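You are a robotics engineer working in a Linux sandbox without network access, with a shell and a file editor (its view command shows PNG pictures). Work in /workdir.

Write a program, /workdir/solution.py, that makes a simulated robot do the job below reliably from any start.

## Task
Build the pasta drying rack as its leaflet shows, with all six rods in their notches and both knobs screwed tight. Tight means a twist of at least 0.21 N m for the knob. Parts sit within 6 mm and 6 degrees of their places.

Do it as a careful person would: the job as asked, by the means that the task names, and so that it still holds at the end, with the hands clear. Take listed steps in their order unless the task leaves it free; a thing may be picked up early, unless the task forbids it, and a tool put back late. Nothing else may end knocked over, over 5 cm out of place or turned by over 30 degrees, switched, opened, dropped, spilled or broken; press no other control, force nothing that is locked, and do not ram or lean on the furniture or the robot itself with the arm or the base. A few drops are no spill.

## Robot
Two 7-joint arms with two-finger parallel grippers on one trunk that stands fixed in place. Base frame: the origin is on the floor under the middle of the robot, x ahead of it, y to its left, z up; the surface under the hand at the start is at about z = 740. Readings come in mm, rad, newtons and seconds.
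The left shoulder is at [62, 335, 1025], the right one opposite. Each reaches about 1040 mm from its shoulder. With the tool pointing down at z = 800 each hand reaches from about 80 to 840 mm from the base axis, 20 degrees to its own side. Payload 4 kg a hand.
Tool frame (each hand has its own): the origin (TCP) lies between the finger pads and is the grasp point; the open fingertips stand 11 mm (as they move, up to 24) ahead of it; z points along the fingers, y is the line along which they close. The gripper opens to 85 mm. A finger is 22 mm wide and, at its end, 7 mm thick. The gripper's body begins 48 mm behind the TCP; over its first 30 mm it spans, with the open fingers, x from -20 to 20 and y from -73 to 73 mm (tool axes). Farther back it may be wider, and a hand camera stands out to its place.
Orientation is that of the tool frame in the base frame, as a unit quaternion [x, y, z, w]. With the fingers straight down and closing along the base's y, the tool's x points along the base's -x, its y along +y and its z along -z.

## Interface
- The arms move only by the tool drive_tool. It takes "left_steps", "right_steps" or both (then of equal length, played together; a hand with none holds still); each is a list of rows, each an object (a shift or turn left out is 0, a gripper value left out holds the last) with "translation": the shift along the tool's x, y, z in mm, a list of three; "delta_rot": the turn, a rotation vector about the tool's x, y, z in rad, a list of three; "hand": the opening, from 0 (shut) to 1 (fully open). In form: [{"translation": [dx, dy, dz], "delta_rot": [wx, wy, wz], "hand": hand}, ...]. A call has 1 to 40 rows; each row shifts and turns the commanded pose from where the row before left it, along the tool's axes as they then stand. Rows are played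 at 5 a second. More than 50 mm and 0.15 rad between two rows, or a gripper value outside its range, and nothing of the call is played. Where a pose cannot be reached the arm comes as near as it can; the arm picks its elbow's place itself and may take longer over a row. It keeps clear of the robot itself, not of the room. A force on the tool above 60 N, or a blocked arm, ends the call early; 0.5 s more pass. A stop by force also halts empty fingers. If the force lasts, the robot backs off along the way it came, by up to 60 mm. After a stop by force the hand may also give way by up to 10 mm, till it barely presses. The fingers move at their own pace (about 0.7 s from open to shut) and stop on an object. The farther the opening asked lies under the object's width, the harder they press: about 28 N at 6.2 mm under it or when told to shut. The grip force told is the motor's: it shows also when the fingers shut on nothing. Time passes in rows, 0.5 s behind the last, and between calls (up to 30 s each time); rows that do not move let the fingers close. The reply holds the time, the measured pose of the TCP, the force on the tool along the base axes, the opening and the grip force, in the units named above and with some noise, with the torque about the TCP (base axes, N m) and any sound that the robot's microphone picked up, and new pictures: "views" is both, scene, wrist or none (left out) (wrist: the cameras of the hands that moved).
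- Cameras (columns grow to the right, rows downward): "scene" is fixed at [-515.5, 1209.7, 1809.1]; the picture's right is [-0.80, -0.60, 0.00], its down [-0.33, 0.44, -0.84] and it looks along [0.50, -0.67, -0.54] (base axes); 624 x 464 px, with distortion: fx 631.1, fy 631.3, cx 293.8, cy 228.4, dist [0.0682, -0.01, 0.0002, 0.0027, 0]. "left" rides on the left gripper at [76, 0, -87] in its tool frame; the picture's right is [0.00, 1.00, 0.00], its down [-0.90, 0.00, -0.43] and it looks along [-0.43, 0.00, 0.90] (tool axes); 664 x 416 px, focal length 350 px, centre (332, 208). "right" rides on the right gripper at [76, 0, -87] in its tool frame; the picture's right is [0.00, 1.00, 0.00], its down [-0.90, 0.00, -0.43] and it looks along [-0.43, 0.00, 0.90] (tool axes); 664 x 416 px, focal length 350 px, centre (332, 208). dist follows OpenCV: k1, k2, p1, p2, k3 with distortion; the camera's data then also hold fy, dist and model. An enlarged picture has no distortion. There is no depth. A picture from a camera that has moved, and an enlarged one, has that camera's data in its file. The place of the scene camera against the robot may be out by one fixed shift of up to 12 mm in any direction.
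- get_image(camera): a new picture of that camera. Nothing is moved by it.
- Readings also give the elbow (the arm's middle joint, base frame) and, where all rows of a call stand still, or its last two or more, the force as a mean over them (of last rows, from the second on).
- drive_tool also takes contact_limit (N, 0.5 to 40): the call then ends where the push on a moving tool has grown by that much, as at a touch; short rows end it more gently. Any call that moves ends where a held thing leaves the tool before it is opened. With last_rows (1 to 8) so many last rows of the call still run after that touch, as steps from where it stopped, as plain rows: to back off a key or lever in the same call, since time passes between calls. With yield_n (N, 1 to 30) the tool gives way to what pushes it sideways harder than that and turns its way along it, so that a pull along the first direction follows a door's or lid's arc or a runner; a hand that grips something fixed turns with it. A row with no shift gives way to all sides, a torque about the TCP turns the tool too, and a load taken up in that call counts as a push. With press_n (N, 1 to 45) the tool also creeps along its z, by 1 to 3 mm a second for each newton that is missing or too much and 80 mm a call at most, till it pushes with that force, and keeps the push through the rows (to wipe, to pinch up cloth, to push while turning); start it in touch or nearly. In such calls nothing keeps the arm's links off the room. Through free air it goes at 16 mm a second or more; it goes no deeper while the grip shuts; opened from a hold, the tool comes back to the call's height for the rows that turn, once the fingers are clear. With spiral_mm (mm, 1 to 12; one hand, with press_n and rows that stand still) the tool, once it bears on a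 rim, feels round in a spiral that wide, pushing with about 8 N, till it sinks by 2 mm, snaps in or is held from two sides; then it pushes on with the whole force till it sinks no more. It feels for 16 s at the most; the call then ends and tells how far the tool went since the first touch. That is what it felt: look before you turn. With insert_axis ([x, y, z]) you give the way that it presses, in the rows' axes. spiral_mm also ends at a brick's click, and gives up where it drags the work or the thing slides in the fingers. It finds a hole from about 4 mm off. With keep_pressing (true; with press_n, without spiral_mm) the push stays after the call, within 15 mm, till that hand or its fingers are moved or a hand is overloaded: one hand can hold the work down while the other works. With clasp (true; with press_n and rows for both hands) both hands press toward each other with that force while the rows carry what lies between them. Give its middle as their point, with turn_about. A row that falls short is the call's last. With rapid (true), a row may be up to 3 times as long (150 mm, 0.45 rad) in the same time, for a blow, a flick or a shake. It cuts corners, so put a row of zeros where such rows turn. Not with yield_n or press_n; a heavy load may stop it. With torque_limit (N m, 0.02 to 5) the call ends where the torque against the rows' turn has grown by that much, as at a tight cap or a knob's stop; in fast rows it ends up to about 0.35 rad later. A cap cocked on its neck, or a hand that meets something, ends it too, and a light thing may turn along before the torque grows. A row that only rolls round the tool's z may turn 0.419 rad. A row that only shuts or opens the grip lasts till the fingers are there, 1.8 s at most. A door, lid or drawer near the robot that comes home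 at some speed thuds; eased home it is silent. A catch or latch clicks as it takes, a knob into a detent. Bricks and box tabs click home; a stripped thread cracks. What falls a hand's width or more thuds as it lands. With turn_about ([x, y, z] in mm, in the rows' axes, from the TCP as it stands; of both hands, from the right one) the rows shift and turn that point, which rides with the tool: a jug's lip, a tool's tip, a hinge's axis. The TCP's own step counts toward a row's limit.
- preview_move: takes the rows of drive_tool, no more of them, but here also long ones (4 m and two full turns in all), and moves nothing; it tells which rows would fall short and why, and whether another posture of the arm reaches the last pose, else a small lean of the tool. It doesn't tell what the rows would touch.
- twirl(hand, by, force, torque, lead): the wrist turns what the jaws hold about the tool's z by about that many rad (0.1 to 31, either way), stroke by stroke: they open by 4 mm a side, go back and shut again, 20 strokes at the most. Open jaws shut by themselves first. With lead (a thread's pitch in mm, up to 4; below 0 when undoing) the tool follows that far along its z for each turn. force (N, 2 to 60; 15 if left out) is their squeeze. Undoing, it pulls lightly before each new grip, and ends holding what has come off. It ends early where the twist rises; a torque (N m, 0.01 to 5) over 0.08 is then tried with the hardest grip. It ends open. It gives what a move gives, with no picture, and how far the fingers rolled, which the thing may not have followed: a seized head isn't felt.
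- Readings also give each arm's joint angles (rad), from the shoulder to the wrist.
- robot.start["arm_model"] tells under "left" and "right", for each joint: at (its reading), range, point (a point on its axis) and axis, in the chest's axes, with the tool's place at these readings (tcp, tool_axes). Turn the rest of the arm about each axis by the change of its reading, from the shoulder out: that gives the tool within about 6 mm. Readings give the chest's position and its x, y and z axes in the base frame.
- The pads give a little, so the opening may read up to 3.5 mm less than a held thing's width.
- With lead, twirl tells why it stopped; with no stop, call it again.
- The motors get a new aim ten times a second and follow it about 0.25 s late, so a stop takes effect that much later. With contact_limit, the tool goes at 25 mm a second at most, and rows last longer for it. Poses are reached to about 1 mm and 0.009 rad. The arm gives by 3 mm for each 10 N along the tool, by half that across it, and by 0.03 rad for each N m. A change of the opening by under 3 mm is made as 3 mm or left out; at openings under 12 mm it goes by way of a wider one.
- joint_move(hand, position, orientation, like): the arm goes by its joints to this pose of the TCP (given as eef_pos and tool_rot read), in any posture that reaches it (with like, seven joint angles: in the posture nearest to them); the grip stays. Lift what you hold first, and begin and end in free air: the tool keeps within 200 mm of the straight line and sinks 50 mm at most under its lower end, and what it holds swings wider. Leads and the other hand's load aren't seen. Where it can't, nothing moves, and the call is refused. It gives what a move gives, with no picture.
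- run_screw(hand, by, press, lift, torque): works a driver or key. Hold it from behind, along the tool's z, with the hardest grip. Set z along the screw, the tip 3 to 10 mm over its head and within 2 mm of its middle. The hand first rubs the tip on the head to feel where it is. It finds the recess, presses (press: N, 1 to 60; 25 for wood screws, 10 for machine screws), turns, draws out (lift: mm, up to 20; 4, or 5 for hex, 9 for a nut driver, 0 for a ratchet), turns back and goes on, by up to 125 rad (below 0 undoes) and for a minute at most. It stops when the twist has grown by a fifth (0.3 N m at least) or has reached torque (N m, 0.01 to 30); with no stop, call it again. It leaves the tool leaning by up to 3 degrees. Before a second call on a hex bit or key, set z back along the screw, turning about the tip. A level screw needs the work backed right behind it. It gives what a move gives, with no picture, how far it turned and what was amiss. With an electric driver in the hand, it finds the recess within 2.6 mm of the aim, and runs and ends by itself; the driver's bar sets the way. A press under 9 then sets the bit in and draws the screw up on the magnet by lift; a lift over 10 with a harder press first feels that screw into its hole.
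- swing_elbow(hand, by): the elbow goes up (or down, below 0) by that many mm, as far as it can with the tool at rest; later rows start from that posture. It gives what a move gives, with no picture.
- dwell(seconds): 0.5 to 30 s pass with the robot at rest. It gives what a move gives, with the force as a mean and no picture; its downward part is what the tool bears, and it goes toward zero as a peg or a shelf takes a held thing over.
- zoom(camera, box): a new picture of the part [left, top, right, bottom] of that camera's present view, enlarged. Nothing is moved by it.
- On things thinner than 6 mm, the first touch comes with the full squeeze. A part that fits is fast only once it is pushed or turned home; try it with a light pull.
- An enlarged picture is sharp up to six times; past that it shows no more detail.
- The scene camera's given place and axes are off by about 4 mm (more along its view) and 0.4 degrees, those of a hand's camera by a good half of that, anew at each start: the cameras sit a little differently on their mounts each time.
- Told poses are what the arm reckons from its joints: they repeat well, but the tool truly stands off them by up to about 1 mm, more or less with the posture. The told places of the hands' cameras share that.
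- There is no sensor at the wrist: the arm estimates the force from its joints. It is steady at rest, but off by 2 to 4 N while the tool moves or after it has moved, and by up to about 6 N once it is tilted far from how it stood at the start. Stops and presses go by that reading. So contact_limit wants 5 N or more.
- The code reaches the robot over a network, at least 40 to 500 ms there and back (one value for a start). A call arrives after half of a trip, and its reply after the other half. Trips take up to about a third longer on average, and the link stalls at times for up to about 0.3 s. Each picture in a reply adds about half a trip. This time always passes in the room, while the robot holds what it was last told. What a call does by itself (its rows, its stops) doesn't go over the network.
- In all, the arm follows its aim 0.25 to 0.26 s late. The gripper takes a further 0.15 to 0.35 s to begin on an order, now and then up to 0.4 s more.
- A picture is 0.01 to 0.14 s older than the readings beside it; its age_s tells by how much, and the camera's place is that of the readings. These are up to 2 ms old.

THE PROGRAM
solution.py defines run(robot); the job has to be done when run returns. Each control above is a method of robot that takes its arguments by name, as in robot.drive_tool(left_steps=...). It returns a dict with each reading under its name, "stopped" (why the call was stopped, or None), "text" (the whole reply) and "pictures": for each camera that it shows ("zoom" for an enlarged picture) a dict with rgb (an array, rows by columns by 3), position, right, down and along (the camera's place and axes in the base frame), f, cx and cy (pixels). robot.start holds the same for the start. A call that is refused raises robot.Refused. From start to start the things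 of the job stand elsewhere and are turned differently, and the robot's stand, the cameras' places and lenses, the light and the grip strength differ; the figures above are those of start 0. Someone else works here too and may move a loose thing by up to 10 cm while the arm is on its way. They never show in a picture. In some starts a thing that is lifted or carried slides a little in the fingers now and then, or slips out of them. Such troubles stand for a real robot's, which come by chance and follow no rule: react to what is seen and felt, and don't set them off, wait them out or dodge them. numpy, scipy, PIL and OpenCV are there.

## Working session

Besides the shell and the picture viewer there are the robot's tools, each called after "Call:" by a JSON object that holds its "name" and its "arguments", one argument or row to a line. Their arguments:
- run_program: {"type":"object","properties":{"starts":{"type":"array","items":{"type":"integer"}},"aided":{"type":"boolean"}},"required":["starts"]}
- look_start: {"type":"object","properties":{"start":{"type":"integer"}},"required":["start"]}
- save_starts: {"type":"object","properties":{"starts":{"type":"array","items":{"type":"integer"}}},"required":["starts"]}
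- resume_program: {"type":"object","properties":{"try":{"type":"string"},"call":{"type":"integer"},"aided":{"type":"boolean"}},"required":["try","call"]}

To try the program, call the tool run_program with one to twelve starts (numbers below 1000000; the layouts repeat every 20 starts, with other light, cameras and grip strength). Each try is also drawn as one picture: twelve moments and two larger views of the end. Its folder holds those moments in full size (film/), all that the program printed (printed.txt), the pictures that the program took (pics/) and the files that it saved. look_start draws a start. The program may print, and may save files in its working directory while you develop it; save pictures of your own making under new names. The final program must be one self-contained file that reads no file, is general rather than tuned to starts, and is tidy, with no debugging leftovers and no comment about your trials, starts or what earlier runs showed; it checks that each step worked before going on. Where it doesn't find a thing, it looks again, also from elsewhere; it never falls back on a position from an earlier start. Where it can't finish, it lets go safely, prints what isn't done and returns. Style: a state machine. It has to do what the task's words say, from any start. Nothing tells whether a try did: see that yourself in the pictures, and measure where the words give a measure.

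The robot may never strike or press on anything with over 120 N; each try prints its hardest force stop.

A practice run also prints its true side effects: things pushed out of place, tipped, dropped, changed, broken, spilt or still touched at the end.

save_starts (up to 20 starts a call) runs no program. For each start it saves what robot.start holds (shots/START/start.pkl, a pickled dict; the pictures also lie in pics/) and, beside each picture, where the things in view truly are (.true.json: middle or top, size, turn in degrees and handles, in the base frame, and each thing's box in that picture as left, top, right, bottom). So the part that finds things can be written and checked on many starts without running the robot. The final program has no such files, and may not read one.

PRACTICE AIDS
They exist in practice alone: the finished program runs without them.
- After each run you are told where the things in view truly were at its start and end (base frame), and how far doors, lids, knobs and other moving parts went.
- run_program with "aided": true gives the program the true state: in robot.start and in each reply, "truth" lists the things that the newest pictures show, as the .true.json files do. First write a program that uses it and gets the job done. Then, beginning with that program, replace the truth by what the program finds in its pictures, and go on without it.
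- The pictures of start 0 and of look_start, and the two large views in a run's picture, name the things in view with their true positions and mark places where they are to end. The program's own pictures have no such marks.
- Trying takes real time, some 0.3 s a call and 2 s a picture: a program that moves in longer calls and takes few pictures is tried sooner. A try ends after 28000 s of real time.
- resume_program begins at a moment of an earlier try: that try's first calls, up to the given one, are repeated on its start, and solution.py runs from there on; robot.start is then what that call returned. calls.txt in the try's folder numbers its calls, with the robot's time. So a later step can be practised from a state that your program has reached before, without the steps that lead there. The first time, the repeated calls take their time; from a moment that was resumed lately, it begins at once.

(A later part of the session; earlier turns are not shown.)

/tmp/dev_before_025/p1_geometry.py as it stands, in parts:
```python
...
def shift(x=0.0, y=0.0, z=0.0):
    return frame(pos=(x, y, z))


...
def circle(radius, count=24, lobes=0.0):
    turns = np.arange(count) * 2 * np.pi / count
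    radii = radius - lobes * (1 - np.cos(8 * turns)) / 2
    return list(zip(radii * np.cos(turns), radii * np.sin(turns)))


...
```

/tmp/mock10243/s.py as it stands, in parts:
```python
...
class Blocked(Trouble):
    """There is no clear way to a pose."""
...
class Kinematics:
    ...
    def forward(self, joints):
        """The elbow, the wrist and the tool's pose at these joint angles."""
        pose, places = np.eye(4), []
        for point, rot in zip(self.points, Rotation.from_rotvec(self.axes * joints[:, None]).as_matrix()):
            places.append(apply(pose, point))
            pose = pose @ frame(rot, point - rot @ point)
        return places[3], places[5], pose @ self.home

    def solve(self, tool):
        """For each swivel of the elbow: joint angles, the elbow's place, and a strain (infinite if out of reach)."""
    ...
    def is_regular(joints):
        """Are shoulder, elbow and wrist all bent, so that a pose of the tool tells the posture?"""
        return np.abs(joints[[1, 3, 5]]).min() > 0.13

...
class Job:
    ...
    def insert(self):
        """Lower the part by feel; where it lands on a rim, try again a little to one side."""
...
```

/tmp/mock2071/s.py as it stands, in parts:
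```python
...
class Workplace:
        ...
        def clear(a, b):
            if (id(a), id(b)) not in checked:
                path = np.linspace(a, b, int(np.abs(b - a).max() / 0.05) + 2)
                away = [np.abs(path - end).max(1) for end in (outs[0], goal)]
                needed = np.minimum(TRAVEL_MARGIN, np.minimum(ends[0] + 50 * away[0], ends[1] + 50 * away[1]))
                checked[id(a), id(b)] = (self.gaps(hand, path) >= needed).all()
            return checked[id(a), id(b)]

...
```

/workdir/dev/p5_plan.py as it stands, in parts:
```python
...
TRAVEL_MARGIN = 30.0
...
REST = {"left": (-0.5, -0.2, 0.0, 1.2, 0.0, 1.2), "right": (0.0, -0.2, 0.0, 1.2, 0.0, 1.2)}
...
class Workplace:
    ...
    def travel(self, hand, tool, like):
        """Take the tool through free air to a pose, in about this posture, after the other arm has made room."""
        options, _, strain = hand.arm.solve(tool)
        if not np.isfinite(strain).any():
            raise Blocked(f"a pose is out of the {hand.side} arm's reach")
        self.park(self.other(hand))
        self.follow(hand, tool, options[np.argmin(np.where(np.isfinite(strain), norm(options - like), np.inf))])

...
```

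```bash
cd /workdir; cat dev/p3_arm.py; cat dev/p4_parts.py
```

```text
# ----------------------------------------------------------------------------
# Arms: postures, clearances and moves
# ----------------------------------------------------------------------------

class Trouble(Exception):
    """A step did not go as planned."""


class Lost(Trouble):
    """A thing is not where it was last seen or held."""


class Blocked(Trouble):
    """There is no clear way to a pose."""


def about(axis, angles):
    """Rotation matrices about one axis for an array of angles."""
    return Rotation.from_rotvec(np.multiply.outer(angles, axis)).as_matrix()


class Kinematics:
    """A seven-joint arm, taken as shoulder, elbow and wrist."""

    SWIVELS = np.radians(np.arange(-70, 71, 10))

    def __init__(self, model, chest):
        points, axes = apply(chest, model["point"]), np.array(model["axis"]) @ chest[:3, :3].T
        tool = chest @ frame(np.array(model["tool_axes"]).T, model["tcp"])
        for j in reversed(range(7)):
            back = shift(*points[j]) @ twist(np.r_[0, 0, 0, -axes[j] * model["at"][j]]) @ shift(*-points[j])
            points[j + 1:], axes[j + 1:] = apply(back, points[j + 1:]), axes[j + 1:] @ back[:3, :3].T
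            tool = back @ tool
        self.points, self.axes, self.home = points, unit(axes), tool
        self.signs = np.sign(axes[:, 1] + axes[:, 2])
        self.low, self.high = np.array(model["range"]).T
        self.shoulder = np.r_[points[0, :2], points[1, 2]]
        self.upper, self.fore, self.wrist = np.diff([points[1, 2], points[3, 2], points[5, 2], tool[2, 3]])

    def forward(self, joints):
        """The elbow, the wrist and the tool's pose at these joint angles."""
        pose, places = np.eye(4), []
        for point, rot in zip(self.points, Rotation.from_rotvec(self.axes * joints[:, None]).as_matrix()):
            places.append(apply(pose, point))
            pose = pose @ frame(rot, point - rot @ point)
        return places[3], places[5], pose @ self.home

    def solve(self, tool):
        """For each swivel of the elbow: joint angles, the elbow's place, and a strain (infinite if out of reach)."""
        count = len(self.SWIVELS)
        line = tool[:3, 3] - self.wrist * tool[:3, 2] - self.shoulder
        span, line = norm(line), unit(line)
        if not 260 < span < self.upper + self.fore - 9:
            return np.zeros((count, 7)), np.zeros((count, 3)), np.full(count, np.inf)
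        lean = np.arccos((self.upper ** 2 + span ** 2 - self.fore ** 2) / (2 * self.upper * span))
        out = about(line, self.SWIVELS) @ unit(UP - line * line[2])
        upper = np.cos(lean) * line + np.sin(lean) * out
        fore = unit(span * line - self.upper * upper)
        hinge = unit(np.cross(upper, fore))
        first = np.stack([np.cross(hinge, upper), hinge, upper], -1)
        second = np.stack([np.cross(hinge, fore), hinge, fore], -1)
        last = second.transpose(0, 2, 1) @ tool[:3, :3] @ self.home[:3, :3].T
        bend = np.arccos((upper * fore).sum(1))
        joints = np.c_[self.euler(first), bend, self.euler(last)] * self.signs
        room = np.minimum(joints - self.low, self.high - joints)
        strain = (np.maximum(0.55 - room, 0) ** 2).sum(1) * 8 + 0.8 * self.SWIVELS ** 2
        strain += 8 * np.maximum(0.5 - joints[:, 5], 0) ** 2 + 8 * np.maximum(0.3 - joints[:, 1], 0) ** 2
        strain += 0.1 * joints[:, 4] ** 2
        return joints, self.shoulder + self.upper * upper, np.where(room.min(1) > 0.07, strain, np.inf)

    def runs_straight(self, start, end):
        """Does the tool keep near the straight line while the joints turn evenly from one posture to the other?"""
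        path = np.array([self.forward(joints)[2][:3, 3] for joints in np.linspace(start, end, 9)])
        bow = norm(path[:, None] - np.linspace(path[0], path[-1], 30)).min(1).max()
        sag = min(path[0, 2], path[-1, 2]) - path[:, 2].min()
        return bow < 70 and sag < 20 and np.abs(end - start).max() < 1.6

    @staticmethod
    def is_regular(joints):
        """Are shoulder, elbow and wrist all bent, so that a pose of the tool tells the posture?"""
        return np.abs(joints[[1, 3, 5]]).min() > 0.13

    @staticmethod
    def euler(rot):
        return np.c_[np.arctan2(rot[:, 1, 2], rot[:, 0, 2]), np.arccos(np.clip(rot[:, 2, 2], -1, 1)),
                     np.arctan2(rot[:, 2, 1], -rot[:, 2, 0])]


def lattice(xs, ys, zs, radius):
    return [(x, y, z, radius) for x in xs for y in ys for z in zs]


@functools.cache
def hand_balls(width):
    """The gripper at this opening as balls (x, y, z, radius) in the tool's frame."""
    half, tip = width / 2, fingertip(width)
    knuckle = np.interp(width, (0, 85), (44, 60))
    balls = lattice((-7.5, 0, 7.5), (-half - 3.5, half + 3.5), tip - np.array([3.5, 10, 17, 24]), 3.5)
    balls += lattice((-4, 4), (-half - 10, half + 10), tip - np.array([8.5, 15, 23]), 3.5)
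    balls += lattice((-6, 6), (-half - 8, half + 8), (tip - 32, tip - 42), 7)
    balls += lattice((-6, 6), (-(half + knuckle + 8) / 2, (half + knuckle + 8) / 2), (tip - 54,), 12)
    balls += lattice((-5, 5), (-knuckle, -24, 0, 24, knuckle), (-63, -78), 15)
    balls += lattice((0,), (0,), (-108, -135), 40) + lattice((0,), (0,), (-170, -210, -250), 44)
    balls += [(81, 0, -97, 21), (52, 0, -110, 12)] + lattice((68,), (-28, 0, 28), (-165,), 22)
    return np.array(balls)


@functools.cache
def part_balls(shape):
    """A part as a row of balls along its longest side, in its own frame."""
    radius = (shape.extent * (1 - shape.axis)).max()
    steps = np.linspace(-1, 1, 15) * (shape.extent.max() - radius)
    return np.c_[np.outer(steps, shape.axis), np.full(15, radius)]


def placed(pose, balls):
    return np.c_[apply(pose, balls[:, :3]), balls[:, 3]]


def link_balls(shoulder, elbow, wrist):
    steps = np.linspace(0, 1, 7)[1:, None]
    centres = np.vstack([shoulder + steps * (elbow - shoulder), elbow + steps * (wrist - elbow)])
    return np.c_[centres, np.repeat([62.0, 54.0], 6)]


class Hand:
    """One arm with its gripper and camera."""

    def __init__(self, robot, side):
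        self.robot, self.side = robot, side
        start = robot.start
        chest = frame(np.array(start["chest axes"]).T, start["chest position"])
        self.arm = Kinematics(start["arm_model"][side], chest)
        self.load, self.load_width = None, 0.0
        self.read(start)
        picture = start["pictures"][side]
        axes = Rotation.from_matrix(np.c_[picture["right"], picture["down"], picture["along"]]).as_matrix()
        self.mount = inv(self.tool) @ frame(axes, picture["position"])
        self.focal, self.size = picture["f"], np.array(picture["rgb"].shape[1::-1])

    def read(self, reply):
        side = self.side
        self.tool = frame(Rotation.from_quat(reply[side + "_tool_rot"]).as_matrix(), reply[side + "_eef_pos"])
        self.joints = np.array(reply[side + "_joint angles"])
        self.width, self.squeeze = reply[side + "_grip_width"], reply[side + "_finger_force"]
        self.force = np.array(reply.get(side + "_mean force", reply[side + "_contact_force"]))
        self.stopped, self.text = reply["stopped"], reply["text"]
        self.still = False
        if self.load and self.width < self.load_width - 5:
            name, self.load = self.load.kind.name, None
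            raise Lost(f"the {name} slipped out of the {side} hand")

    def play(self, rows, **options):
        """Play rows; a stop is expected only of a move with a limit."""
        for first in range(0, len(rows), 40):
            self.read(self.robot.drive_tool(**{self.side + "_steps": rows[first:first + 40]}, **options))
            if self.stopped and not options:
                raise Trouble(f"the {self.side} arm was stopped: {self.stopped}")
            if self.stopped:
                break

    def drive(self, goal, pace=30.0, **options):
        """Move the tool along a straight line, at pace mm a row."""
        six = untwist(inv(self.tool) @ goal)
        count = int(max(1, np.ceil(norm(six[:3]) / pace), np.ceil(norm(six[3:]) / 0.1)))
        rows = [{"translation": (about(-six[3:], k / count) @ six[:3] / count).tolist(),
                 "delta_rot": (six[3:] / count).tolist()} for k in range(count)]
        self.play(rows, **options)

    def nudge(self, offset, pace=30.0, **options):
        """Shift the tool by an offset of the base frame."""
        self.drive(shift(*offset) @ self.tool, pace, **options)

    def rest(self):
        if not self.still:
            self.read(self.robot.dwell(seconds=0.5))
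            self.still = True

    def descend(self, goal, points, way=UP, tolerance=0.3):
        """Come onto a pose against the given way until these points of the tool stand in line with their places.

        Each leg corrects the one before; as all run the same way, the joints' friction does not turn round.
        """
        for heights in ((12, 6, 0), (9, 6, 3, 0), (9, 6, 3, 0)):
            for height in heights:
                self.drive(shift(*height * way) @ goal, 15)
            if norm(np.cross(apply(self.tool, points) - apply(goal, points), way)).max() < tolerance:
                break
            tolerance *= 1.5

    def grip(self, width):
        if abs(width - self.width) > 0.5 or width == 0:
            self.play([{"hand": float(np.clip(width / 85, 0, 1))}])

    def jump(self, goal, joints):
        """Go to the pose by the joints."""
        self.read(self.robot.joint_move(hand=self.side, position=goal[:3, 3].tolist(), like=joints.tolist(),
                                        orientation=Rotation.from_matrix(goal[:3, :3]).as_quat().tolist()))
        if self.stopped:
            raise Trouble(f"the {self.side} arm was stopped: {self.stopped}")

    def stride(self, joints, goal=None, splits=4):
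        """Turn the joints evenly to a posture, in legs so short that the arm has no reason to take another way."""
        if splits == 0 or self.arm.runs_straight(self.joints, joints):
            try:
                return self.jump(self.arm.forward(joints)[2] if goal is None else goal, joints)
            except self.robot.Refused:
                if splits == 0:
                    raise
        middles = [self.joints + share * (joints - self.joints) for share in (0.5, 0.6, 0.4, 0.7, 0.3, 0.8, 0.2)]
        self.stride(max(middles, key=self.arm.is_regular), None, splits - 1)
        self.stride(joints, goal, splits - 1)

    def feel_in(self):
        """Let what bears on a rim feel its way down into the hole."""
        self.play([{}], press_n=10, spiral_mm=4, insert_axis=(-self.tool[2, :3]).tolist())

    def twirl(self, by, torque, lead):
        """Turn what the fingers hold, stroke by stroke; did the twist rise to the torque?"""
        self.read(self.robot.twirl(hand=self.side, by=by, force=15, torque=torque, lead=lead))
        if self.stopped and "torque" not in self.stopped:
            raise Trouble(f"the {self.side} hand was stopped in turning: {self.stopped}")
        return bool(self.stopped)

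    def look(self, points=None, margin=12.0):
        """A picture, enlarged to frame the given points as far as they are in sight."""
        self.rest()
        camera = self.tool @ self.mount
        if points is not None:
            local = apply(inv(camera), points)
            local = local[local[:, 2] > 30]
            pixels = np.clip(self.size / 2 + self.focal * local[:, :2] / local[:, 2:], 0, self.size)
            border = margin * self.focal / local[:, 2:]
            if len(local):
                lo, hi = (pixels - border).min(0), (pixels + border).max(0)
                size = self.size * np.clip(((np.minimum(hi, self.size) - np.maximum(lo, 0)) / self.size).max(), 0.25, 1)
                corner = np.clip((lo + hi - size) / 2, 0, self.size - size)
                if size[0] < 0.9 * self.size[0]:
                    box = np.rint(np.r_[corner, corner + size]).astype(int).tolist()
                    picture = self.robot.zoom(camera=self.side, box=box)["pictures"]["zoom"]
                    return View(picture, camera, self.tool, self.width, self.load)
        picture = self.robot.get_image(camera=self.side)["pictures"][self.side]
        return View(picture, camera, self.tool, self.width, self.load)

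    def viewpoint(self, target, reach, yaw, lean=0.0, bearing=0.0, row=0.45):
        """The tool's pose that shows the target at this height in the picture, from a camera that stands
        off the vertical by lean degrees toward the bearing."""
        own = self.mount[:3, :3] @ unit([0, (row - 0.5) * self.size[1], self.focal])
        rot = (turn("z", bearing) @ turn("y", lean) @ turn("z", yaw - bearing)
               @ turn("y", 180 - np.degrees(np.arctan2(own[0], own[2]))))
        return shift(*target) @ rot @ shift(*-(self.mount[:3, 3] + reach * own))


def calibrate(hand, views, shape, pose, deviation):
    """Correct the camera's mount from views of one thing from several sides; gives the thing's pose."""
    first_mount, first_pose = hand.mount, pose
    prior = np.r_[spread((2.5, 2.5, 5.0), 0.3), deviation] ** -2.0
    for stage in range(4):
        normal, count = np.diag(prior), 0
        right = -prior * np.r_[untwist(inv(first_mount) @ hand.mount), untwist(inv(first_pose) @ pose)]
        for view in views:
            view.camera = view.tool @ hand.mount
            fit = Fit([view], shape, pose, spread(3.0, 1.0) if stage < 2 else spread(1.0, 0.4))
            if fit.support < 0.5:
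                continue
            count += 1
            to_own = inv(pose) @ view.camera
            rot, lever = to_own[:3, :3], np.cross(np.eye(3), to_own[:3, 3])
            jacobian = np.c_[-np.block([[rot, lever @ rot], [np.zeros((3, 3)), rot]]), np.eye(6)]
            weight = np.linalg.inv(np.linalg.inv(fit.information + 1e-6 * np.eye(6)) + np.diag(spread(0.3, 0.1) ** 2))
            normal += jacobian.T @ weight @ jacobian
            right += jacobian.T @ weight @ untwist(inv(pose) @ fit.pose)
        if count < max(2, len(views) - 1):
            hand.mount = first_mount
            raise Lost(f"the {shape.name} is not where it was")
        step = np.linalg.solve(normal, right)
        hand.mount, pose = hand.mount @ twist(step[:6]), pose @ twist(step[6:])
    return pose


# ----------------------------------------------------------------------------
# The parts: how they are held, how they rest and where they belong
# ----------------------------------------------------------------------------

TABLE_Z = 740.0
NEAREST_TABLE = 200.0
TRAY_Z = 750.0
BASE_HEIGHT = 54.0
FINGER_HALF_WIDTH = 11.0
KNOB_FLATS = 29.8
KNOB_OPENING = 45.0
CRADLE_X = np.arange(-141.0, 45.0, 37.0)


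@dataclass(eq=False)
class Grasp:
    """The tool's pose in a part's frame, the pads' distance when shut and open, and how little it is liked."""
    tool: np.ndarray
    width: float
    opening: float
    cost: float
    seats: bool


def pinch(tip, approach, across, width, cost, play=11.0, seats=True):
    tool = frame(np.c_[np.cross(across, approach), across, approach], tip - fingertip(width) * approach)
    return Grasp(tool, width, width + play, cost, seats)


def bar_grasps(shape, faces, tilts, toes, middle=0.0, best_tilt=0.0, play=11.0):
    """Grasps across a bar from these faces, leaning along it, with the fingertips short of the far face by a toe."""
    along, half = shape.axis, np.rint(shape.extent)
    grasps = []
    for toe, face, tilt, flip in itertools.product(toes, faces, tilts, (1, -1)):
        cos, sin = np.cos(np.radians(tilt)), np.sin(np.radians(tilt))
        approach, across = -cos * face - sin * along, flip * np.cross(along, face)
        camera_high = best_tilt and np.cross(across, approach) @ along > 0
        tip = middle * along + face * (toe - half @ abs(face) + FINGER_HALF_WIDTH * abs(sin))
        cost = abs(tilt - best_tilt) / 12 + (2.0 if camera_high else 0.0) + (toe - toes[0]) / 2
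        grasps.append(pinch(tip, approach, across, 2 * half @ abs(across), cost, play))
    return grasps


def knob_grasps():
    """Grasps on the lobes, from the head to screw it on and from all round to turn it over; and on its faces."""
    grasps = []
    for phase, tilt in itertools.product(np.arange(22.5, 360, 45), range(-165, 181, 15)):
        rot = (turn("z", phase) @ turn("y", tilt))[:3, :3]
        depth = 7.0 if tilt == 0 else 6.0 if abs(tilt) % 90 == 0 else 3.0
        grasps.append(pinch(3 * UP - depth * rot[:, 2], -rot[:, 2], rot[:, 1], KNOB_FLATS,
                            min(abs(tilt), 45) / 15, seats=tilt == 0))
    for (x, y), flip in itertools.product(circle(1.0), (1, -1)):
        grasps.append(pinch(-6 * np.array([x, y, 0]), -np.array([x, y, 0]), flip * UP, 20.0, 3.0, seats=False))
    return grasps


@dataclass(eq=False)
class Kind:
    """A sort of part. Heights are over its seat."""
    name: str
    shape: Shape
    grasps: list
    twins: list  # turns after which it fits its place as before
    rests: list  # its poses on a level top
    nose: list  # its points that go in first
    sights: list  # offsets of the tool (x, y, up) from which its place shows past it
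    hover: float  # the height at which it passes over everything
    entry: float  # the height from which it may touch the rim
    home: float  # the height below which it is in, and may be let go
    stop: float = -2.0  # the height down to which it is driven
    pace: float = 2.5  # the mm a row at which it is driven there
    play: tuple = (0.8, 0.7)  # the steps along the tool's x and y by which its way in is sought


def resting(shape, *turns):
    return [shift(z=-np.round(apply(rot, shape.corners)[:, 2].min())) @ rot for rot in turns]


HALF_TURNS = [LEVEL, turn("z", 180)]
POSTS = Kind("post", POST, bar_grasps(POST, (X, -X, Y, -Y), range(0, 56, 5), (3, 7), middle=-42.0, best_tilt=40.0),
             twins=HALF_TURNS, rests=resting(POST, turn("x", 90), turn("y", 90)),
             nose=[(0, 0, -112)], sights=[(0, 25, 0), (0, 0, -12)], hover=61.0, entry=36.0, home=25.0)
ARMS = Kind("notched arm", ARM, bar_grasps(ARM, (UP, -UP, X, -X), range(-45, 46, 15), (3, 7)),
            twins=[LEVEL], rests=resting(ARM, *[turn("y", roll) for roll in (0, 90, -90, 180)], turn("x", 90)),
            nose=[(0, -10, -11), (0, 10, -11)], sights=[(-25, 36, 0), (-25, -36, -8)], hover=62.0, entry=29.0,
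            home=21.0)
RODS = Kind("rod", ROD, bar_grasps(ROD, (Y,), range(-30, 31, 10), (-4.5, 1.2)),
            twins=[LEVEL, turn("y", 180)], rests=resting(ROD, turn("x", 90)),
            nose=[(0, 0, -110), (0, 0, 110)], sights=[(-75, 0, 0), (55, 0, -30)], hover=70.0, entry=17.0,
            home=4.5, play=(2.6, 1.3))
KEEPERS = Kind("keeper strip", KEEPER, bar_grasps(KEEPER, (UP,), range(-30, 31, 10), (-3, 1.2, 3), play=6.5),
               twins=HALF_TURNS, rests=resting(KEEPER, LEVEL),
               nose=[(0, -10, -5), (0, 10, -5)], sights=[(-25, 36, 0), (-25, -36, -10)], hover=42.0, entry=7.0,
               home=4.5)
KNOBS = Kind("knob", KNOB, knob_grasps(),
             twins=[turn("z", yaw) for yaw in range(0, 360, 45)],
             rests=resting(KNOB, LEVEL, *[turn("y", 90) @ turn("z", phase) for phase in np.arange(22.5, 360, 45)]),
             nose=[(0, 0, -10)], sights=[(-35, 25, 0), (-35, -25, -14)], hover=36.0, entry=12.0,
             home=9.0, stop=2.0, pace=1.0)
KINDS = (POSTS, ARMS, RODS, KEEPERS, KNOBS)


@dataclass(eq=False)
class Part:
    """A part, where it was last seen, the (hand, grasp) pairs that failed on it there, and whether it was seen well."""
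    kind: Kind
    pose: np.ndarray
    failed: tuple = ()
    sure: bool = True

    @property
    def body(self):
        return self.kind.shape, self.pose

    @property
    def corners(self):
        return apply(self.pose, self.kind.shape.corners)

    def normalise(self):
        """Of the poses that look alike, take the one whose own top is uppermost."""
        up = self.pose[2, :3]
        if self.kind is RODS:
            self.pose = self.pose @ turn("z", heading(up) - 90)
        elif self.kind is KEEPERS and up[2] < 0:
            self.pose = self.pose @ turn("y", 180)


@dataclass
class Tray:
    """One of the blue boards that the parts come on."""
    pose: np.ndarray
    fence: Shape

    def covers(self, points, margin=0.0):
        return (np.abs(apply(inv(self.pose), points)[:, :2]) < BOARD.extent[:2] + margin).all(1)

    def line_up(self, parts):
        """The rim's parallel edges are easily mistaken for each other; rods in their cradles settle its place."""
        rods = [apply(inv(self.pose), part.pose[:3, 3]) for part in parts if part.kind is RODS]
        misses = [min(x - CRADLE_X, key=abs) for x, y, z in rods if abs(y) < 20 and z < 25]
        if self.fence is CRADLES and len(misses) > 2:
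            self.pose = self.pose @ shift(np.median(misses))


@dataclass(eq=False)
class Slot:
    """A place in the rack, in the base's frame. Places of one step may be filled in any order."""
    step: int
    kind: Kind
    pose: np.ndarray
    end: int = 0
    part: Part = None
    tight: bool = False

    @property
    def done(self):
        return bool(self.part) and (self.tight or self.kind is not KNOBS)


def on_table(base):
    """The base's pose, set flat on the table."""
    return shift(*base[:2, 3], TABLE_Z + BASE_HEIGHT) @ turn("z", heading(base[:3, 0]))


def rack_slots():
    """The leaflet's steps. The rods go in from the middle outward, which keeps the loose arms balanced."""
    slots = []
    for step, kind, height in ((0, POSTS, 76), (1, ARMS, 155), (5, KEEPERS, 171), (6, KNOBS, 186)):
        slots += [Slot(step, kind, turn("z", 180 * end) @ shift(-SOCKET_X, 0, height), end) for end in (0, 1)]
    for y in NOTCH_Y:
        slots.append(Slot(2 + int(abs(y) // 34), RODS, shift(0, y, 160) @ turn("z", 90) @ turn("x", 90)))
    return sorted(slots, key=lambda slot: slot.step)
```

```bash
cd /workdir; cat dev/t39.py; echo ------; cat dev/t40.py; echo -----; cat dev/sv.py; echo ----; cat dev/rep.py; cat dev/build.sh; echo ---; cat dev/t42.py
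```

```text
exec(open('dev/sv.py').read())
r=R('025*124')
J=_restore(open(r+'/s0618_align.pkl','rb').read(),None); W=J.place; L,Rr=W.hands; P=J.plan
print('right',Rr.joints,show(Rr.tool),'trays',len(W.trays))
seat=W.seat(P.slot,P.put.pose)
for h in (70+45,70):
    tool=shift(z=h)@seat@P.put.grasp.tool
    o,_,s=Rr.arm.solve(tool); goal=o[np.argmin(np.where(np.isfinite(s),norm(o-P.put.joints),np.inf))]
    print('goal',goal,'ends',W.gaps(Rr,[Rr.joints,goal]))
    t=time.time()
    try: print([ (Rr.arm.forward(q)[2][:3,3].round().tolist(),q.round(2).tolist()) for q in W.route(Rr,goal)])
    except Blocked as e: print(e)
    print('%.1fs'%(time.time()-t))
tall=np.r_[REST['right'],Rr.joints[6]]
for d in W.detours(Rr,Rr.joints):
    print(d,Rr.arm.forward(d)[2][:3,3].round(),W.gaps(Rr,np.linspace(Rr.joints,d,8)).round(),W.gaps(Rr,np.linspace(d,tall,12)).round())
print('ins')
tall=np.r_[REST['right'],goal[6]]
for d in W.detours(Rr,goal):
    print(d,Rr.arm.forward(d)[2][:3,3].round(),W.gaps(Rr,np.linspace(goal,d,8)).round(),W.gaps(Rr,np.linspace(d,tall,12)).round())
------
exec(open('dev/sv.py').read())
import re
for r in sorted(glob.glob('runs/02[2345]*')):
    if not os.path.exists(r+'/log.txt'): continue
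    L=open(r+'/log.txt').read().split('\n')
    for f in sorted(glob.glob(r+'/s*_screw.pkl')):
        try: J=_restore(open(f,'rb').read(),None)
        except Exception as e: continue
        h=J.plan.put.hand; k=J.plan.slot.part.pose
        c=int(f[-14:-10]); i=[n for n,l in enumerate(L) if 'STATE screw call %d'%c in l][0]
        out=[]; t0=float(L[i].split()[0])
        for l in L[i+1:]:
            if 'STATE' in l: break
            m=re.search(r'rolled: ([\d.]+) \| strokes: (\d+)',l)
            if m: out.append('s%s/%ds'%(m[2],float(l.split()[0])-t0))
            if 'STOP' in l: out.append('STOP' if 'torque' in l else l[-30:])
            m=re.search(r'best knob \[\d+\] \[([-\d.]+), ([-\d.]+), ([-\d.]+)\]',l)
            if m: out.append('(%.0f,%.0f)'%(float(m[1])-k[0,3],float(m[2])-k[1,3])); t0=float(l.split()[0])
        print(r[5:].replace('_start','/'),h.side[0],k[:2,3].round(),'yaw %4.0f'%heading(h.tool[:3,0]),h.joints,' '.join(out))
-----
import glob,time,os
os.makedirs('/tmp/sv%d'%os.getpid(),exist_ok=True); os.chdir('/tmp/sv%d'%os.getpid())
for f in sorted(glob.glob('/workdir/dev/p[1-7]_*.py'))+['/workdir/dev/'+x for x in('devhooks.py','jobhooks.py','dbg.py')]: exec(open(f).read())
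os.chdir('/workdir'); print=_bi.print
sys.path.insert(0,'dev'); from mont import mont
def R(key): return sorted(glob.glob('runs/'+key))[-1]
def survey_data(r,k=1):
    D=pickle.load(open(f'{r}/survey{k}.pkl','rb')); V=[]
    for n,c in D['views']: v=loadview(r,n); v.camera=c; V.append(v)
    return D,V
def tpose(t):
    c=shift(*t['centre'])@turn('z',t['yaw']); n=t['name']
    return {'post':(POST,c@turn('x',90)),'notched arm':(ARM,c),'rod':(ROD,c@turn('z',90)@turn('x',90)),'keeper strip':(KEEPER,c),'knob':(KNOB,c),'rack base':(BASE,c@shift(z=27)),'rod board':(BOARD,c@turn('z',90)@shift(z=-3)),'post board':(BOARD,c@turn('z',90)@shift(z=-3))}.get(n)
----
def rep(f,*pairs):
    f='/workdir/dev/'+f; s=open(f).read()
    for a,b in pairs:
        assert s.count(a)==1,(f,a,s.count(a)); s=s.replace(a,b)
    open(f,'w').write(s)
def between(f,a,b,new):
    f='/workdir/dev/'+f; s=open(f).read(); i=s.index(a); j=s.index(b,i) if b else len(s)
    open(f,'w').write(s[:i]+new+s[j:])
#!/bin/bash
# build.sh [exp file]: dev build with hooks; no argument: dev build of the job; "final": clean build
cd /workdir
if [ "$1" = final ]; then cat dev/p[0-9]_*.py > solution.py
elif [ -n "$1" ]; then cat dev/p[0-4]_*.py dev/devhooks.py $1 > solution.py
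else cat dev/p[0-9]_*.py dev/devhooks.py dev/jobhooks.py > solution.py; fi
python3 -m py_compile solution.py
---
exec(open('dev/sv.py').read())
import re
ims=[]
for r in sorted(glob.glob('runs/02[345]*')):
    if not os.path.exists(r+'/log.txt'): continue
    L=open(r+'/log.txt').read().split('\n')
    for f in sorted(glob.glob(r+'/s0[0-4]*_insert.pkl')):
        try: J=_restore(open(f,'rb').read(),None)
        except Exception: continue
        if J.plan.slot.kind is not POSTS: continue
        W=J.place; h=J.plan.put.hand; c=int(f[-15:-11]); i=[n for n,l in enumerate(L) if 'STATE insert call %d'%c in l][0]
        G=None
        for l in L[i+1:]:
            m=re.search(r'guarded \w+ left \[(.*?)\]',l)
            if m and G is None: G=np.array(m[1].split(),float)
            m=re.search(r'fit post\* \[(\d+)\]',l)
            if m: n=int(m[1]); break
        v=loadview(r,n); seat=W.seat(J.plan.slot,J.plan.put.pose); P=v.tool@h.load.pose
        nose=apply(P,(0,0,-112)); sock=apply(seat,(0,0,-76)); to=unit((v.camera[:3,3]-sock)*(1,1,0)); side=np.cross(UP,to)
        ray=unit(v.camera[:3,3]-nose)
        at=apply(P,(0,0,-112+max(0,794-nose[2])))
        nominal=inv(J.plan.put.grasp.tool); d=apply(h.load.pose,(0,0,-112))-apply(nominal,(0,0,-112)); dw=v.tool[:3,:3]@d
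        print(r[5:].replace('_start','/').ljust(8),'G %4.1f'%G[2],'to cam %+.1f side %+.1f'%((at-sock)@to,(at-sock)@side),'nose z %.1f'%(nose[2]-sock[2]),'sock z %.1f'%sock[2],'ray el %.0f'%np.degrees(np.arcsin(ray[2])),'held-nominal: to %+.1f side %+.1f up %+.1f ray %+.1f'%(dw@to,dw@side,dw[2],dw@ray),'f %.0f'%h.focal,'w %.1f'%h.width)
        if G[2]>30:
            S=4; im=overlay(v,[(BASE,W.base)],scale=S); x,y=(v.project((sock+10*to)[None])[0][0]*S).astype(int); x0=max(x-160,0); y0=max(y-90,0)
            nm='/tmp/b%s_%d.png'%(r[5:].replace('_start','_'),n); cv2.imwrite(nm,im[y0:y0+240,x0:x0+320]); ims.append(nm)
os.system('python3 dev/mont.py /tmp/m.png 5 1 '+' '.join(ims))
```

```bash
cd /workdir; export OMP_NUM_THREADS=1; rm -rf /tmp/dev_before_026; cp -r dev /tmp/dev_before_026; python3 - <<'EOF'
import sys; sys.path.insert(0,'dev')
from rep import *
between('p5_plan.py','    def detours(self, hand, joints):','    def travel(self, hand, tool, like):','''    def nearby(self, hand, joints, poses):
        """Postures for these poses of the tool that are near the given one."""
        found = []
        for pose in poses:
            options, _, strain = hand.arm.solve(pose)
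            change = np.abs(options - joints).max(1)
            for k in {np.argmin(change + share * strain) for share in (0.1, 1.0)}:
                if np.isfinite(strain[k]) and change[k] < 1.8 and hand.arm.is_regular(options[k]):
                    found.append(options[k])
        return found

    def detours(self, hand, joints):
        """This posture and ones near it that stand higher or farther back."""
        tool = hand.arm.forward(joints)[2]
        poses = [shift(z=rise) @ tool for rise in (60, 130, 210, 300)]
        poses += [shift(z=rise) @ tool @ shift(z=-130) for rise in (0, 130)]
        reared = [joints - (0, back, 0, out, 0, 0, 0)
                  for back, out in ((0.3, 0), (0.6, 0), (0, 0.6), (0.3, 0.8), (0.6, 0.4)) if joints[3] - out > 0.2]
        return [joints] + self.nearby(hand, joints, poses) + list(filter(hand.arm.is_regular, reared))

    def sidesteps(self, hand, joints):
        """Postures all round this one, which lead out from under something."""
        tool = hand.arm.forward(joints)[2]
        return self.nearby(hand, joints, [shift(x, y, 10) @ tool for x, y in (*circle(90, 8), *circle(170, 8))])

    def route(self, hand, goal):
        """The shortest chain of postures to the goal whose straight joint paths keep clear."""
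        start, ins = hand.joints, self.detours(hand, goal)
        ends = self.gaps(hand, [start, goal]) - 3
        checked = {}

        def slack(a, b):
            """The margin that a leg keeps, apart from what it cannot keep near the route's ends."""
            key = a.tobytes(), b.tobytes()
            if key not in checked:
                path = np.linspace(a, b, int(np.abs(b - a).max() / 0.05) + 2)
                gaps = self.gaps(hand, path)
                near_ends = [end + 50 * np.abs(path - joints).max(1) for end, joints in zip(ends, (start, goal))]
                excused = gaps >= np.minimum(*near_ends)
                checked[key] = gaps[~excused].min(initial=np.inf)
            return checked[key]

        tall = [np.r_[REST[hand.side], end[6]] for end in (start, goal)]
        margins = TRAVEL_MARGIN * np.array((1.7, 1, 0.5) if hand.load else (1, 0.5, 0.2))
        for ways_out in (self.detours, self.sidesteps):
            chains = [[start] + [a] * (a is not start) + between + [b] * (b is not goal) + [goal]
                      for a in ways_out(hand, start) for b in ins for between in ([], tall)]
            chains.sort(key=lambda chain: (np.abs(np.diff(chain, axis=0)).max(1) + 0.3).sum())
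            for margin, chain in itertools.product(margins, chains):
                if all(slack(a, b) >= margin for a, b in zip(chain, chain[1:])):
                    return chain
        raise Blocked(f"no clear way for the {hand.side} arm")

''')
EOF
grep -n "def circle" -A5 dev/p1_geometry.py; timeout 500 python3 dev/t39.py 2>&1 | head -8; grep -n "route\|detours" dev/jobhooks.py dev/devhooks.py
```

```text
150:def circle(radius, count=24, lobes=0.0):
151-    turns = np.arange(count) * 2 * np.pi / count
152-    radii = radius - lobes * (1 - np.cos(8 * turns)) / 2
153-    return list(zip(radii * np.cos(turns), radii * np.sin(turns)))
154-
155-
right [ 0.42  0.96 -0.01  1.07 -0.47  1.37 -0.98] [511.6, 27.8, 855.1] [-40.44, 29.98, 179.57] trays 2
goal [1.3  0.9  0.2  0.46 0.37 1.73 1.74] ends [ 23.05 100.4 ]
[([512.0, 28.0, 855.0], [0.42, 0.96, -0.01, 1.07, -0.47, 1.37, -0.98]), ([512.0, -141.0, 865.0], [0.15, 0.84, -0.0, 1.31, -0.39, 1.37, -0.71]), ([363.0, 90.0, 1434.0], [1.3, 0.3, 0.2, 0.46, 0.37, 1.73, 1.74]), ([402.0, 231.0, 1088.0], [1.3, 0.9, 0.2, 0.46, 0.37, 1.73, 1.74])]
0.4s
goal [1.32 0.87 0.21 0.66 0.36 1.58 1.67] ends [23.05 55.41]
[([512.0, 28.0, 855.0], [0.42, 0.96, -0.01, 1.07, -0.47, 1.37, -0.98]), ([512.0, -141.0, 865.0], [0.15, 0.84, -0.0, 1.31, -0.39, 1.37, -0.71]), ([356.0, 103.0, 1563.0], [1.32, 0.27, 0.21, 0.26, 0.36, 1.58, 1.67]), ([402.0, 231.0, 1043.0], [1.32, 0.87, 0.21, 0.66, 0.36, 1.58, 1.67])]
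0.6s
[ 0.42  0.96 -0.01  1.07 -0.47  1.37 -0.98] [512.  28. 855.] [23. 23. 23. 23. 23. 23. 23. 23.] [23. 17. 13. 15. 63. 69. 66. 65. 63. 58. 52. 33.]
```

```bash
cd /workdir; export OMP_NUM_THREADS=1; timeout 550 python3 dev/t40.py 2>&1 | cut -c1-200 | tail -90
```

```text
022/65 l [554. 158.] yaw  -51 [ 0.31  0.53 -0.03  1.28  0.01  1.32  0.55] s5/47s (0,-1) s5/49s (0,-1) s5/50s (1,-1) s5/49s (0,-1) STOP (0,-1)
022/65 l [335.  92.] yaw   84 [ 1.57  0.28  1.09  1.83 -0.26  1.2  -1.88] s4/37s (-1,-1) s5/48s (-2,-1) s5/51s (-1,-0) s5/50s (-3,-1) STOP (-1,-0)
023/69 l [510. 109.] yaw   81 [ 0.46  0.49 -0.    1.35  0.01  1.3  -1.88] s4/38s (0,-1) s5/49s (-2,-2) s5/49s (-3,-2) s5/49s (-1,-1) STOP (-0,-1)
023/69 r [288.  55.] yaw   80 [ 1.    0.36 -0.04  1.55  0.01  1.23  0.36] s9/68s (-1,-2) s4/48s (-1,-1) s4/49s (-1,-1) s4/48s (-1,-1) STOP (-0,-0)
023/70 l [432.  51.] yaw  -24 [ 0.62  0.41 -0.02  1.48  0.01  1.26 -0.23] s4/37s (-1,1) s4/47s (-1,1) s4/49s (-1,1) s4/48s (-1,1) STOP (-1,1)
023/70 l [442. 282.] yaw   20 [-0.32  0.26 -0.56  1.74  0.16  1.17 -0.64] s4/38s (-0,-1) s4/50s (-0,-1) s4/49s (0,-0) s4/48s (0,0) STOP (0,0)
023/71 l [504. 174.] yaw   55 [ 0.35  0.42  0.01  1.45  0.01  1.27 -1.3 ] s4/37s (0,-0) s5/47s (-0,-0) s5/49s (-0,-0) s5/49s (0,0) STOP (0,-0)
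023/71 l [279. 224.] yaw -125 [-1.15  0.37 -1.9   2.08  0.35  1.2   1.28] s5/46s (0,0) s5/49s (-0,1) s5/49s (0,0) s5/50s (0,1) STOP (-1,1)
023/72 r [398. -27.] yaw  151 [ 0.67  0.38 -0.07  1.52  0.02  1.24  1.9 ] s4/39s (4,-3) s5/52s (4,-2) s5/51s (4,-2) s5/51s (3,-2) STOP (3,-2)
023/72 l [428. 201.] yaw   15 [-0.1   0.28 -0.56  1.72  0.16  1.19 -0.76] s4/38s (-3,-0) s4/49s (-3,-1) s4/49s (-3,-1) s4/50s (-3,-0) STOP (-3,-0)
023/74 r [263.  94.] yaw   69 [ 1.13  0.42 -0.01  1.46  0.02  1.26  0.07] s4/36s (-2,-1) s5/56s (-1,-0) s5/49s (0,-0) s5/49s (1,-0) STOP (1,-0)
023/74 l [493. 106.] yaw   70 [ 0.5   0.46  0.02  1.4   0.    1.28 -1.7 ] s4/37s (-1,-3) s5/48s (-1,-3) s5/49s (0,-2) s5/49s (0,-3) STOP (0,-3)
023/75 l [505. 137.] yaw  -84 [ 0.39  0.45 -0.03  1.42  0.01  1.27  1.05] s5/47s (0,0) s5/48s (1,-0) s5/49s (1,-0) s5/50s (1,0) STOP (0,0)
023/75 l [284. 203.] yaw   51 [-1.16  0.2  -1.83  2.04  0.21  1.16 -1.65] s4/37s (0,-1) s5/48s (0,-1) s5/48s (0,-1) s5/49s (1,-1) STOP (0,-1)
023/77 r [405. -79.] yaw  155 [ 0.58  0.33 -0.05  1.59  0.01  1.24  2.07] s4/37s (2,-1) s5/49s (2,-1) s5/49s (2,-2) s5/49s (2,-1) STOP (2,-1)
023/77 l [417. 152.] yaw   20 [ 0.85  0.26  0.49  1.72 -0.12  1.19 -0.68] s4/37s (-3,-1) s5/51s (-3,-1) s5/49s (-3,-1) s5/49s (-3,-1) STOP (-2,-1)
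023/78 l [594. 166.] yaw  -67 [ 0.29  0.62 -0.01  1.11 -0.01  1.4   0.87] s5/47s (0,-0) s5/48s (0,0) s5/48s (1,-0) s5/48s (1,0) STOP (0,-0)
023/78 l [362. 164.] yaw   68 [-0.38  0.3  -1.11  1.83  0.3   1.19 -2.02] s4/36s (1,-2) s5/49s (-1,-2) s5/49s (0,-1) s5/51s (-1,-1) STOP (-0,-1)
023/80 r [287.   5.] yaw  127 [ 1.32  0.27  0.45  1.7  -0.13  1.2   1.39] s4/36s (-0,-2) s4/48s (-0,-2) s4/48s (-0,-1) s4/48s (-0,-1) STOP (-0,-1)
023/80 l [509.  63.] yaw   82 [ 0.55  0.53  0.02  1.27  0.    1.33 -1.97] s4/36s (-1,-1) s5/48s (-1,-1) s5/48s (-2,-1) s5/50s (-2,-1) STOP (-1,-1)
023/86 l [557. 220.] yaw  -37 [ 0.19  0.5  -0.02  1.32  0.    1.31  0.43] s5/47s (0,-0) s5/48s (1,-0) s5/48s (1,-0) s5/49s (1,-0) STOP (0,-0)
023/86 l [357. 106.] yaw  -82 [ 1.45  0.26  1.03  1.81 -0.25  1.19  1.08] s5/47s (-5,-1) s5/49s (-5,-2) s5/48s (-5,-1) s4/39s (-5,0) STOP (-5,-1)
024/101 l [424.   7.] yaw  -19 [ 0.72  0.44 -0.01  1.42  0.    1.26 -0.4 ] s4/37s (-2,0) s4/49s (-2,1) s4/49s (-2,1) s4/47s (-2,1) STOP (-1,1)
024/101 l [413. 237.] yaw -155 [-0.54  0.35 -1.05  1.76  0.31  1.23  2.11] s4/48s (-1,1) s4/49s (-1,0) s4/50s (-1,-0) s5/51s (-1,-0) STOP (-1,-0)
024/102 l [368.  38.] yaw  -37 [ 0.77  0.31  0.01  1.62  0.01  1.21 -0.11] s4/38s (-2,1) s4/47s (-2,1) s4/47s (-2,1) s4/48s (-2,1) STOP (-2,1)
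024/102 l [427. 261.] yaw    8 [-0.56  0.34 -0.99  1.76  0.31  1.21 -0.65] s4/37s (-3,-0) s4/48s (-3,-1) s4/49s (-3,-1) s4/47s (-3,-0) STOP (-3,0)
024/105 l [555. 158.] yaw  -96 [ 0.3   0.55 -0.03  1.25  0.    1.34  1.34] s5/47s (-0,-0) s5/49s (-0,-0) s5/49s (-0,0) s5/48s (1,0) STOP (-1,0)
024/105 l [334.  92.] yaw   84 [ 1.57  0.27  1.08  1.81 -0.25  1.21 -1.88] s4/36s (1,-0) s5/48s (0,-0) s5/50s (0,-0) s5/49s (1,0) STOP (1,-0)
024/107 l [424.  14.] yaw  -26 [ 0.71  0.44 -0.01  1.42  0.01  1.27 -0.26] s4/37s (-2,1) s4/48s (-2,2) s4/49s (-2,2) s4/48s (-2,1) STOP (-2,1)
024/107 l [440. 243.] yaw -161 [-0.22  0.3  -0.56  1.69  0.16  1.22  2.44] s4/49s (-1,1) s4/48s (-1,2) s4/49s (-1,-1) s4/50s (-1,-1) STOP (-1,0)
024/88 r [289. 108.] yaw  139 [ 1.06  0.48 -0.03  1.37  0.01  1.3   1.33] s4/36s (2,-0) s4/48s (4,1) s4/47s (4,1) s4/48s (4,1) STOP (1,-0)
024/88 l [496. 207.] yaw  -42 [ 0.25  0.37 -0.03  1.53  0.01  1.23  0.45] s4/38s (0,2) s4/46s (0,2) s4/47s (-0,1) s4/47s (1,1) STOP (1,1)
024/90 l [431.  54.] yaw  -25 [ 0.61  0.39 -0.04  1.5   0.01  1.24 -0.21] s4/39s (-1,0) s4/48s (-1,0) s4/47s (-1,0) s4/48s (-1,0) STOP (-1,0)
024/90 l [445. 283.] yaw  -25 [ 0.58  0.23  0.57  1.76 -0.13  1.17  0.47] s5/47s (-0,-1) s5/49s (-0,0) s5/48s (-0,-0) s4/41s (-1,0) STOP (-0,-0)
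024/92 r [400. -29.] yaw  -28 [ 0.74  0.38  0.    1.52  0.02  1.24 -1.23] s5/50s (1,-0) s5/51s (1,-0) s5/52s (1,-0) s5/52s (0,0) STOP (-1,-1)
024/92 l [427. 200.] yaw   16 [ 0.77  0.24  0.54  1.75 -0.13  1.18 -0.47] s4/36s (-2,-0) s4/49s (-2,0) s4/49s (-2,1) s4/49s (-2,3) STOP (-1,1)
024/93 l [349. -30.] yaw  -44 [ 0.89  0.39 -0.02  1.5   0.02  1.24 -0.13] s4/37s (-1,1) s4/47s (-1,2) s4/47s (-1,1) s4/48s (-1,2) STOP (-1,1)
024/93 l [439. 182.] yaw  -44 [ 0.36  0.27 -0.01  1.67 -0.    1.2   0.41] s4/38s (-2,2) s4/47s (-2,4) s4/48s (-2,3) s4/48s (-2,1) STOP (-1,-0)
024/96 l [504. 194.] yaw   97 [ 0.3   0.41  0.    1.47  0.01  1.27 -2.  ] s4/36s (1,-1) s5/49s (0,-1) s5/48s (1,-1) s5/49s (0,-0) STOP (1,-1)
024/96 l [306.  76.] yaw  -82 [ 1.73  0.23  1.15  1.86 -0.23  1.18  0.93] s5/47s (-4,-3) s5/49s (-3,-3) s5/49s (-5,-3) STOP (-4,-3)
024/99 l [512. 168.] yaw  107 [ 0.38  0.45  0.05  1.41 -0.02  1.29 -2.2 ] s4/37s (1,-1) s5/50s (1,-1) s5/49s (1,-1) s5/49s (0,-1) STOP (1,-1)
024/99 l [284. 190.] yaw  -73 [-1.03  0.22 -1.75  2.02  0.22  1.16  0.45] s4/37s (-2,2) s4/48s (0,1) s4/49s (-1,2) s4/48s (-1,2) STOP (-0,-0)
025/109 l [511. 107.] yaw  -98 [ 0.44  0.49 -0.02  1.34 -0.    1.31  1.26] s5/47s (0,-0) s5/49s (1,0) s5/48s (1,0) s5/49s (1,0) STOP (0,0)
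025/109 l [287.  54.] yaw  -99 [ 1.77  0.26  1.12  1.85 -0.26  1.19  1.15]  left the grip shut on nothing
025/109 r [305.  43.] yaw  -43 [ 0.95  0.38 -0.04  1.52  0.    1.26 -1.74] s9/66s (-1,-1) s5/58s (-2,-1) s5/49s (-2,-1) STOP (0,-0)
025/111 l [504. 175.] yaw   99 [ 0.37  0.42  0.04  1.46  0.    1.27 -2.07] s4/37s (1,-1) s5/49s (1,-1) s5/50s (1,-1) s5/50s (-0,-1) STOP (1,-1)
025/111 l [281. 223.] yaw  -80 [ 2.34  0.28  2.24  2.13 -0.25  1.2   1.41] s5/59s (-2,3) s4/48s (-2,3) s4/48s (-1,3) s4/48s (-0,3) STOP (-1,3)
025/113 l [444. 193.] yaw    2 [ 0.35  0.28 -0.01  1.67  0.02  1.2  -0.4 ] s4/39s (-2,1) s4/49s (-2,-0) s4/47s (-2,-0) s4/49s (-3,-0) STOP (-2,0)
025/113 l [364. -22.] yaw  -42 [ 0.84  0.4  -0.01  1.49 -0.    1.24 -0.12] s4/36s (-1,1) s4/48s (-1,1) s4/47s (-1,1) s4/48s (-1,3) STOP (-1,1)
025/114 r [262.  96.] yaw   70 [ 1.1   0.41 -0.03  1.46  0.01  1.25  0.1 ] s4/37s (-1,-1) s5/58s (1,-0) s5/49s (0,-0) s5/49s (-0,-0) STOP (1,-0)
025/114 l [491. 108.] yaw  115 [ 0.51  0.46  0.05  1.39 -0.01  1.31 -2.48] s4/37s (1,-1) s5/49s (3,-1) s5/48s (2,-1) s5/49s (1,-1) STOP (1,-1)
025/115 l [504. 138.] yaw   96 [ 0.43  0.46  0.03  1.4  -0.01  1.3  -2.07] s4/36s (0,-1) s5/49s (0,-1) s5/49s (1,-1) s5/49s (1,-1) STOP (0,-1)
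025/115 l [285. 201.] yaw  -84 [ 2.32  0.27  2.14  2.1  -0.26  1.19  1.39] s7/65s (-1,1) s7/61s (-1,2) s4/64s (-1,1) s7/69s (-1,1) STOP (-2,2)
025/116 l [505. 193.] yaw  -82 [ 0.27  0.41 -0.02  1.49  0.    1.24  1.14] s5/48s (1,-0) s5/49s (0,-0) s5/50s (1,-1) s5/49s (0,-0) STOP (0,-0)
025/116 l [307.  76.] yaw  -36 [ 1.71  0.25  1.12  1.85 -0.23  1.18  0.13] s5/49s (1,0) s5/51s (0,1) s5/51s (-1,0) s4/40s (-1,1) STOP (-1,1)
025/117 l [409. -80.] yaw  -25 [ 0.85  0.58 -0.02  1.19  0.01  1.37 -0.45] s4/36s (-3,2) s4/48s (-3,2) s4/47s (-3,2) s4/47s (-3,2) STOP (-1,0)
025/117 l [417. 151.] yaw   20 [ 0.07  0.3  -0.52  1.68  0.16  1.2  -0.99] s4/37s (-3,-1) s5/49s (-3,-1) s5/49s (-2,-2) s5/49s (-2,-1) STOP (-3,-0)
025/118 l [592. 167.] yaw   68 [ 0.31  0.62  0.02  1.11 -0.    1.41 -1.47] s4/36s (-2,-1) s5/48s (-1,-1) s5/48s (-2,-1) s5/48s (-0,-1) STOP (-0,-1)
025/118 l [362. 163.] yaw -112 [-0.44  0.33 -1.2   1.83  0.32  1.19  1.1 ] s5/45s (-0,-1) s5/48s (-0,-0) s5/48s (-0,-0) s5/48s (-0,-0) STOP (-1,0)
025/120 r [293.  11.] yaw  -54 [ 0.98  0.3  -0.01  1.63  0.04  1.23 -1.95] s4/47s (-0,-0) s4/49s (-1,-1) s4/50s (-0,-0) s4/48s (-0,-0) STOP (-1,-0)
025/120 l [514.  67.] yaw  -53 [ 0.51  0.53 -0.01  1.27 -0.    1.32  0.41] s5/46s (1,1) s5/49s (1,1) s5/50s (1,1) s5/49s (1,1) STOP (1,1)
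025/123 r [448.  29.] yaw  163 [ 0.72  0.56 -0.03  1.22  0.    1.38  2.1 ] s4/37s (1,-2) s5/50s (0,-2) s5/49s (0,-1) s5/50s (0,-2) STOP (0,-1)
025/123 l [425. 258.] yaw  -16 [ 1.03  0.27  1.06  1.81 -0.26  1.19  0.4 ] s5/48s (1,-1) s5/49s (1,-1) s5/50s (1,-1) s5/50s (1,-1) STOP (0,-1)
025/126 l [557. 221.] yaw  -38 [ 0.2   0.5  -0.02  1.33  0.01  1.3   0.43] s5/47s (0,0) s5/50s (0,0) s5/49s (-0,-0) s5/49s (-0,0) STOP (0,0)
025/126 l [357. 107.] yaw  -83 [-0.16  0.36 -1.06  1.76  0.33  1.21  0.45] s4/38s (-1,1) s4/48s (-0,1) s4/48s (1,2) s4/49s (-1,1) STOP (0,1)
```

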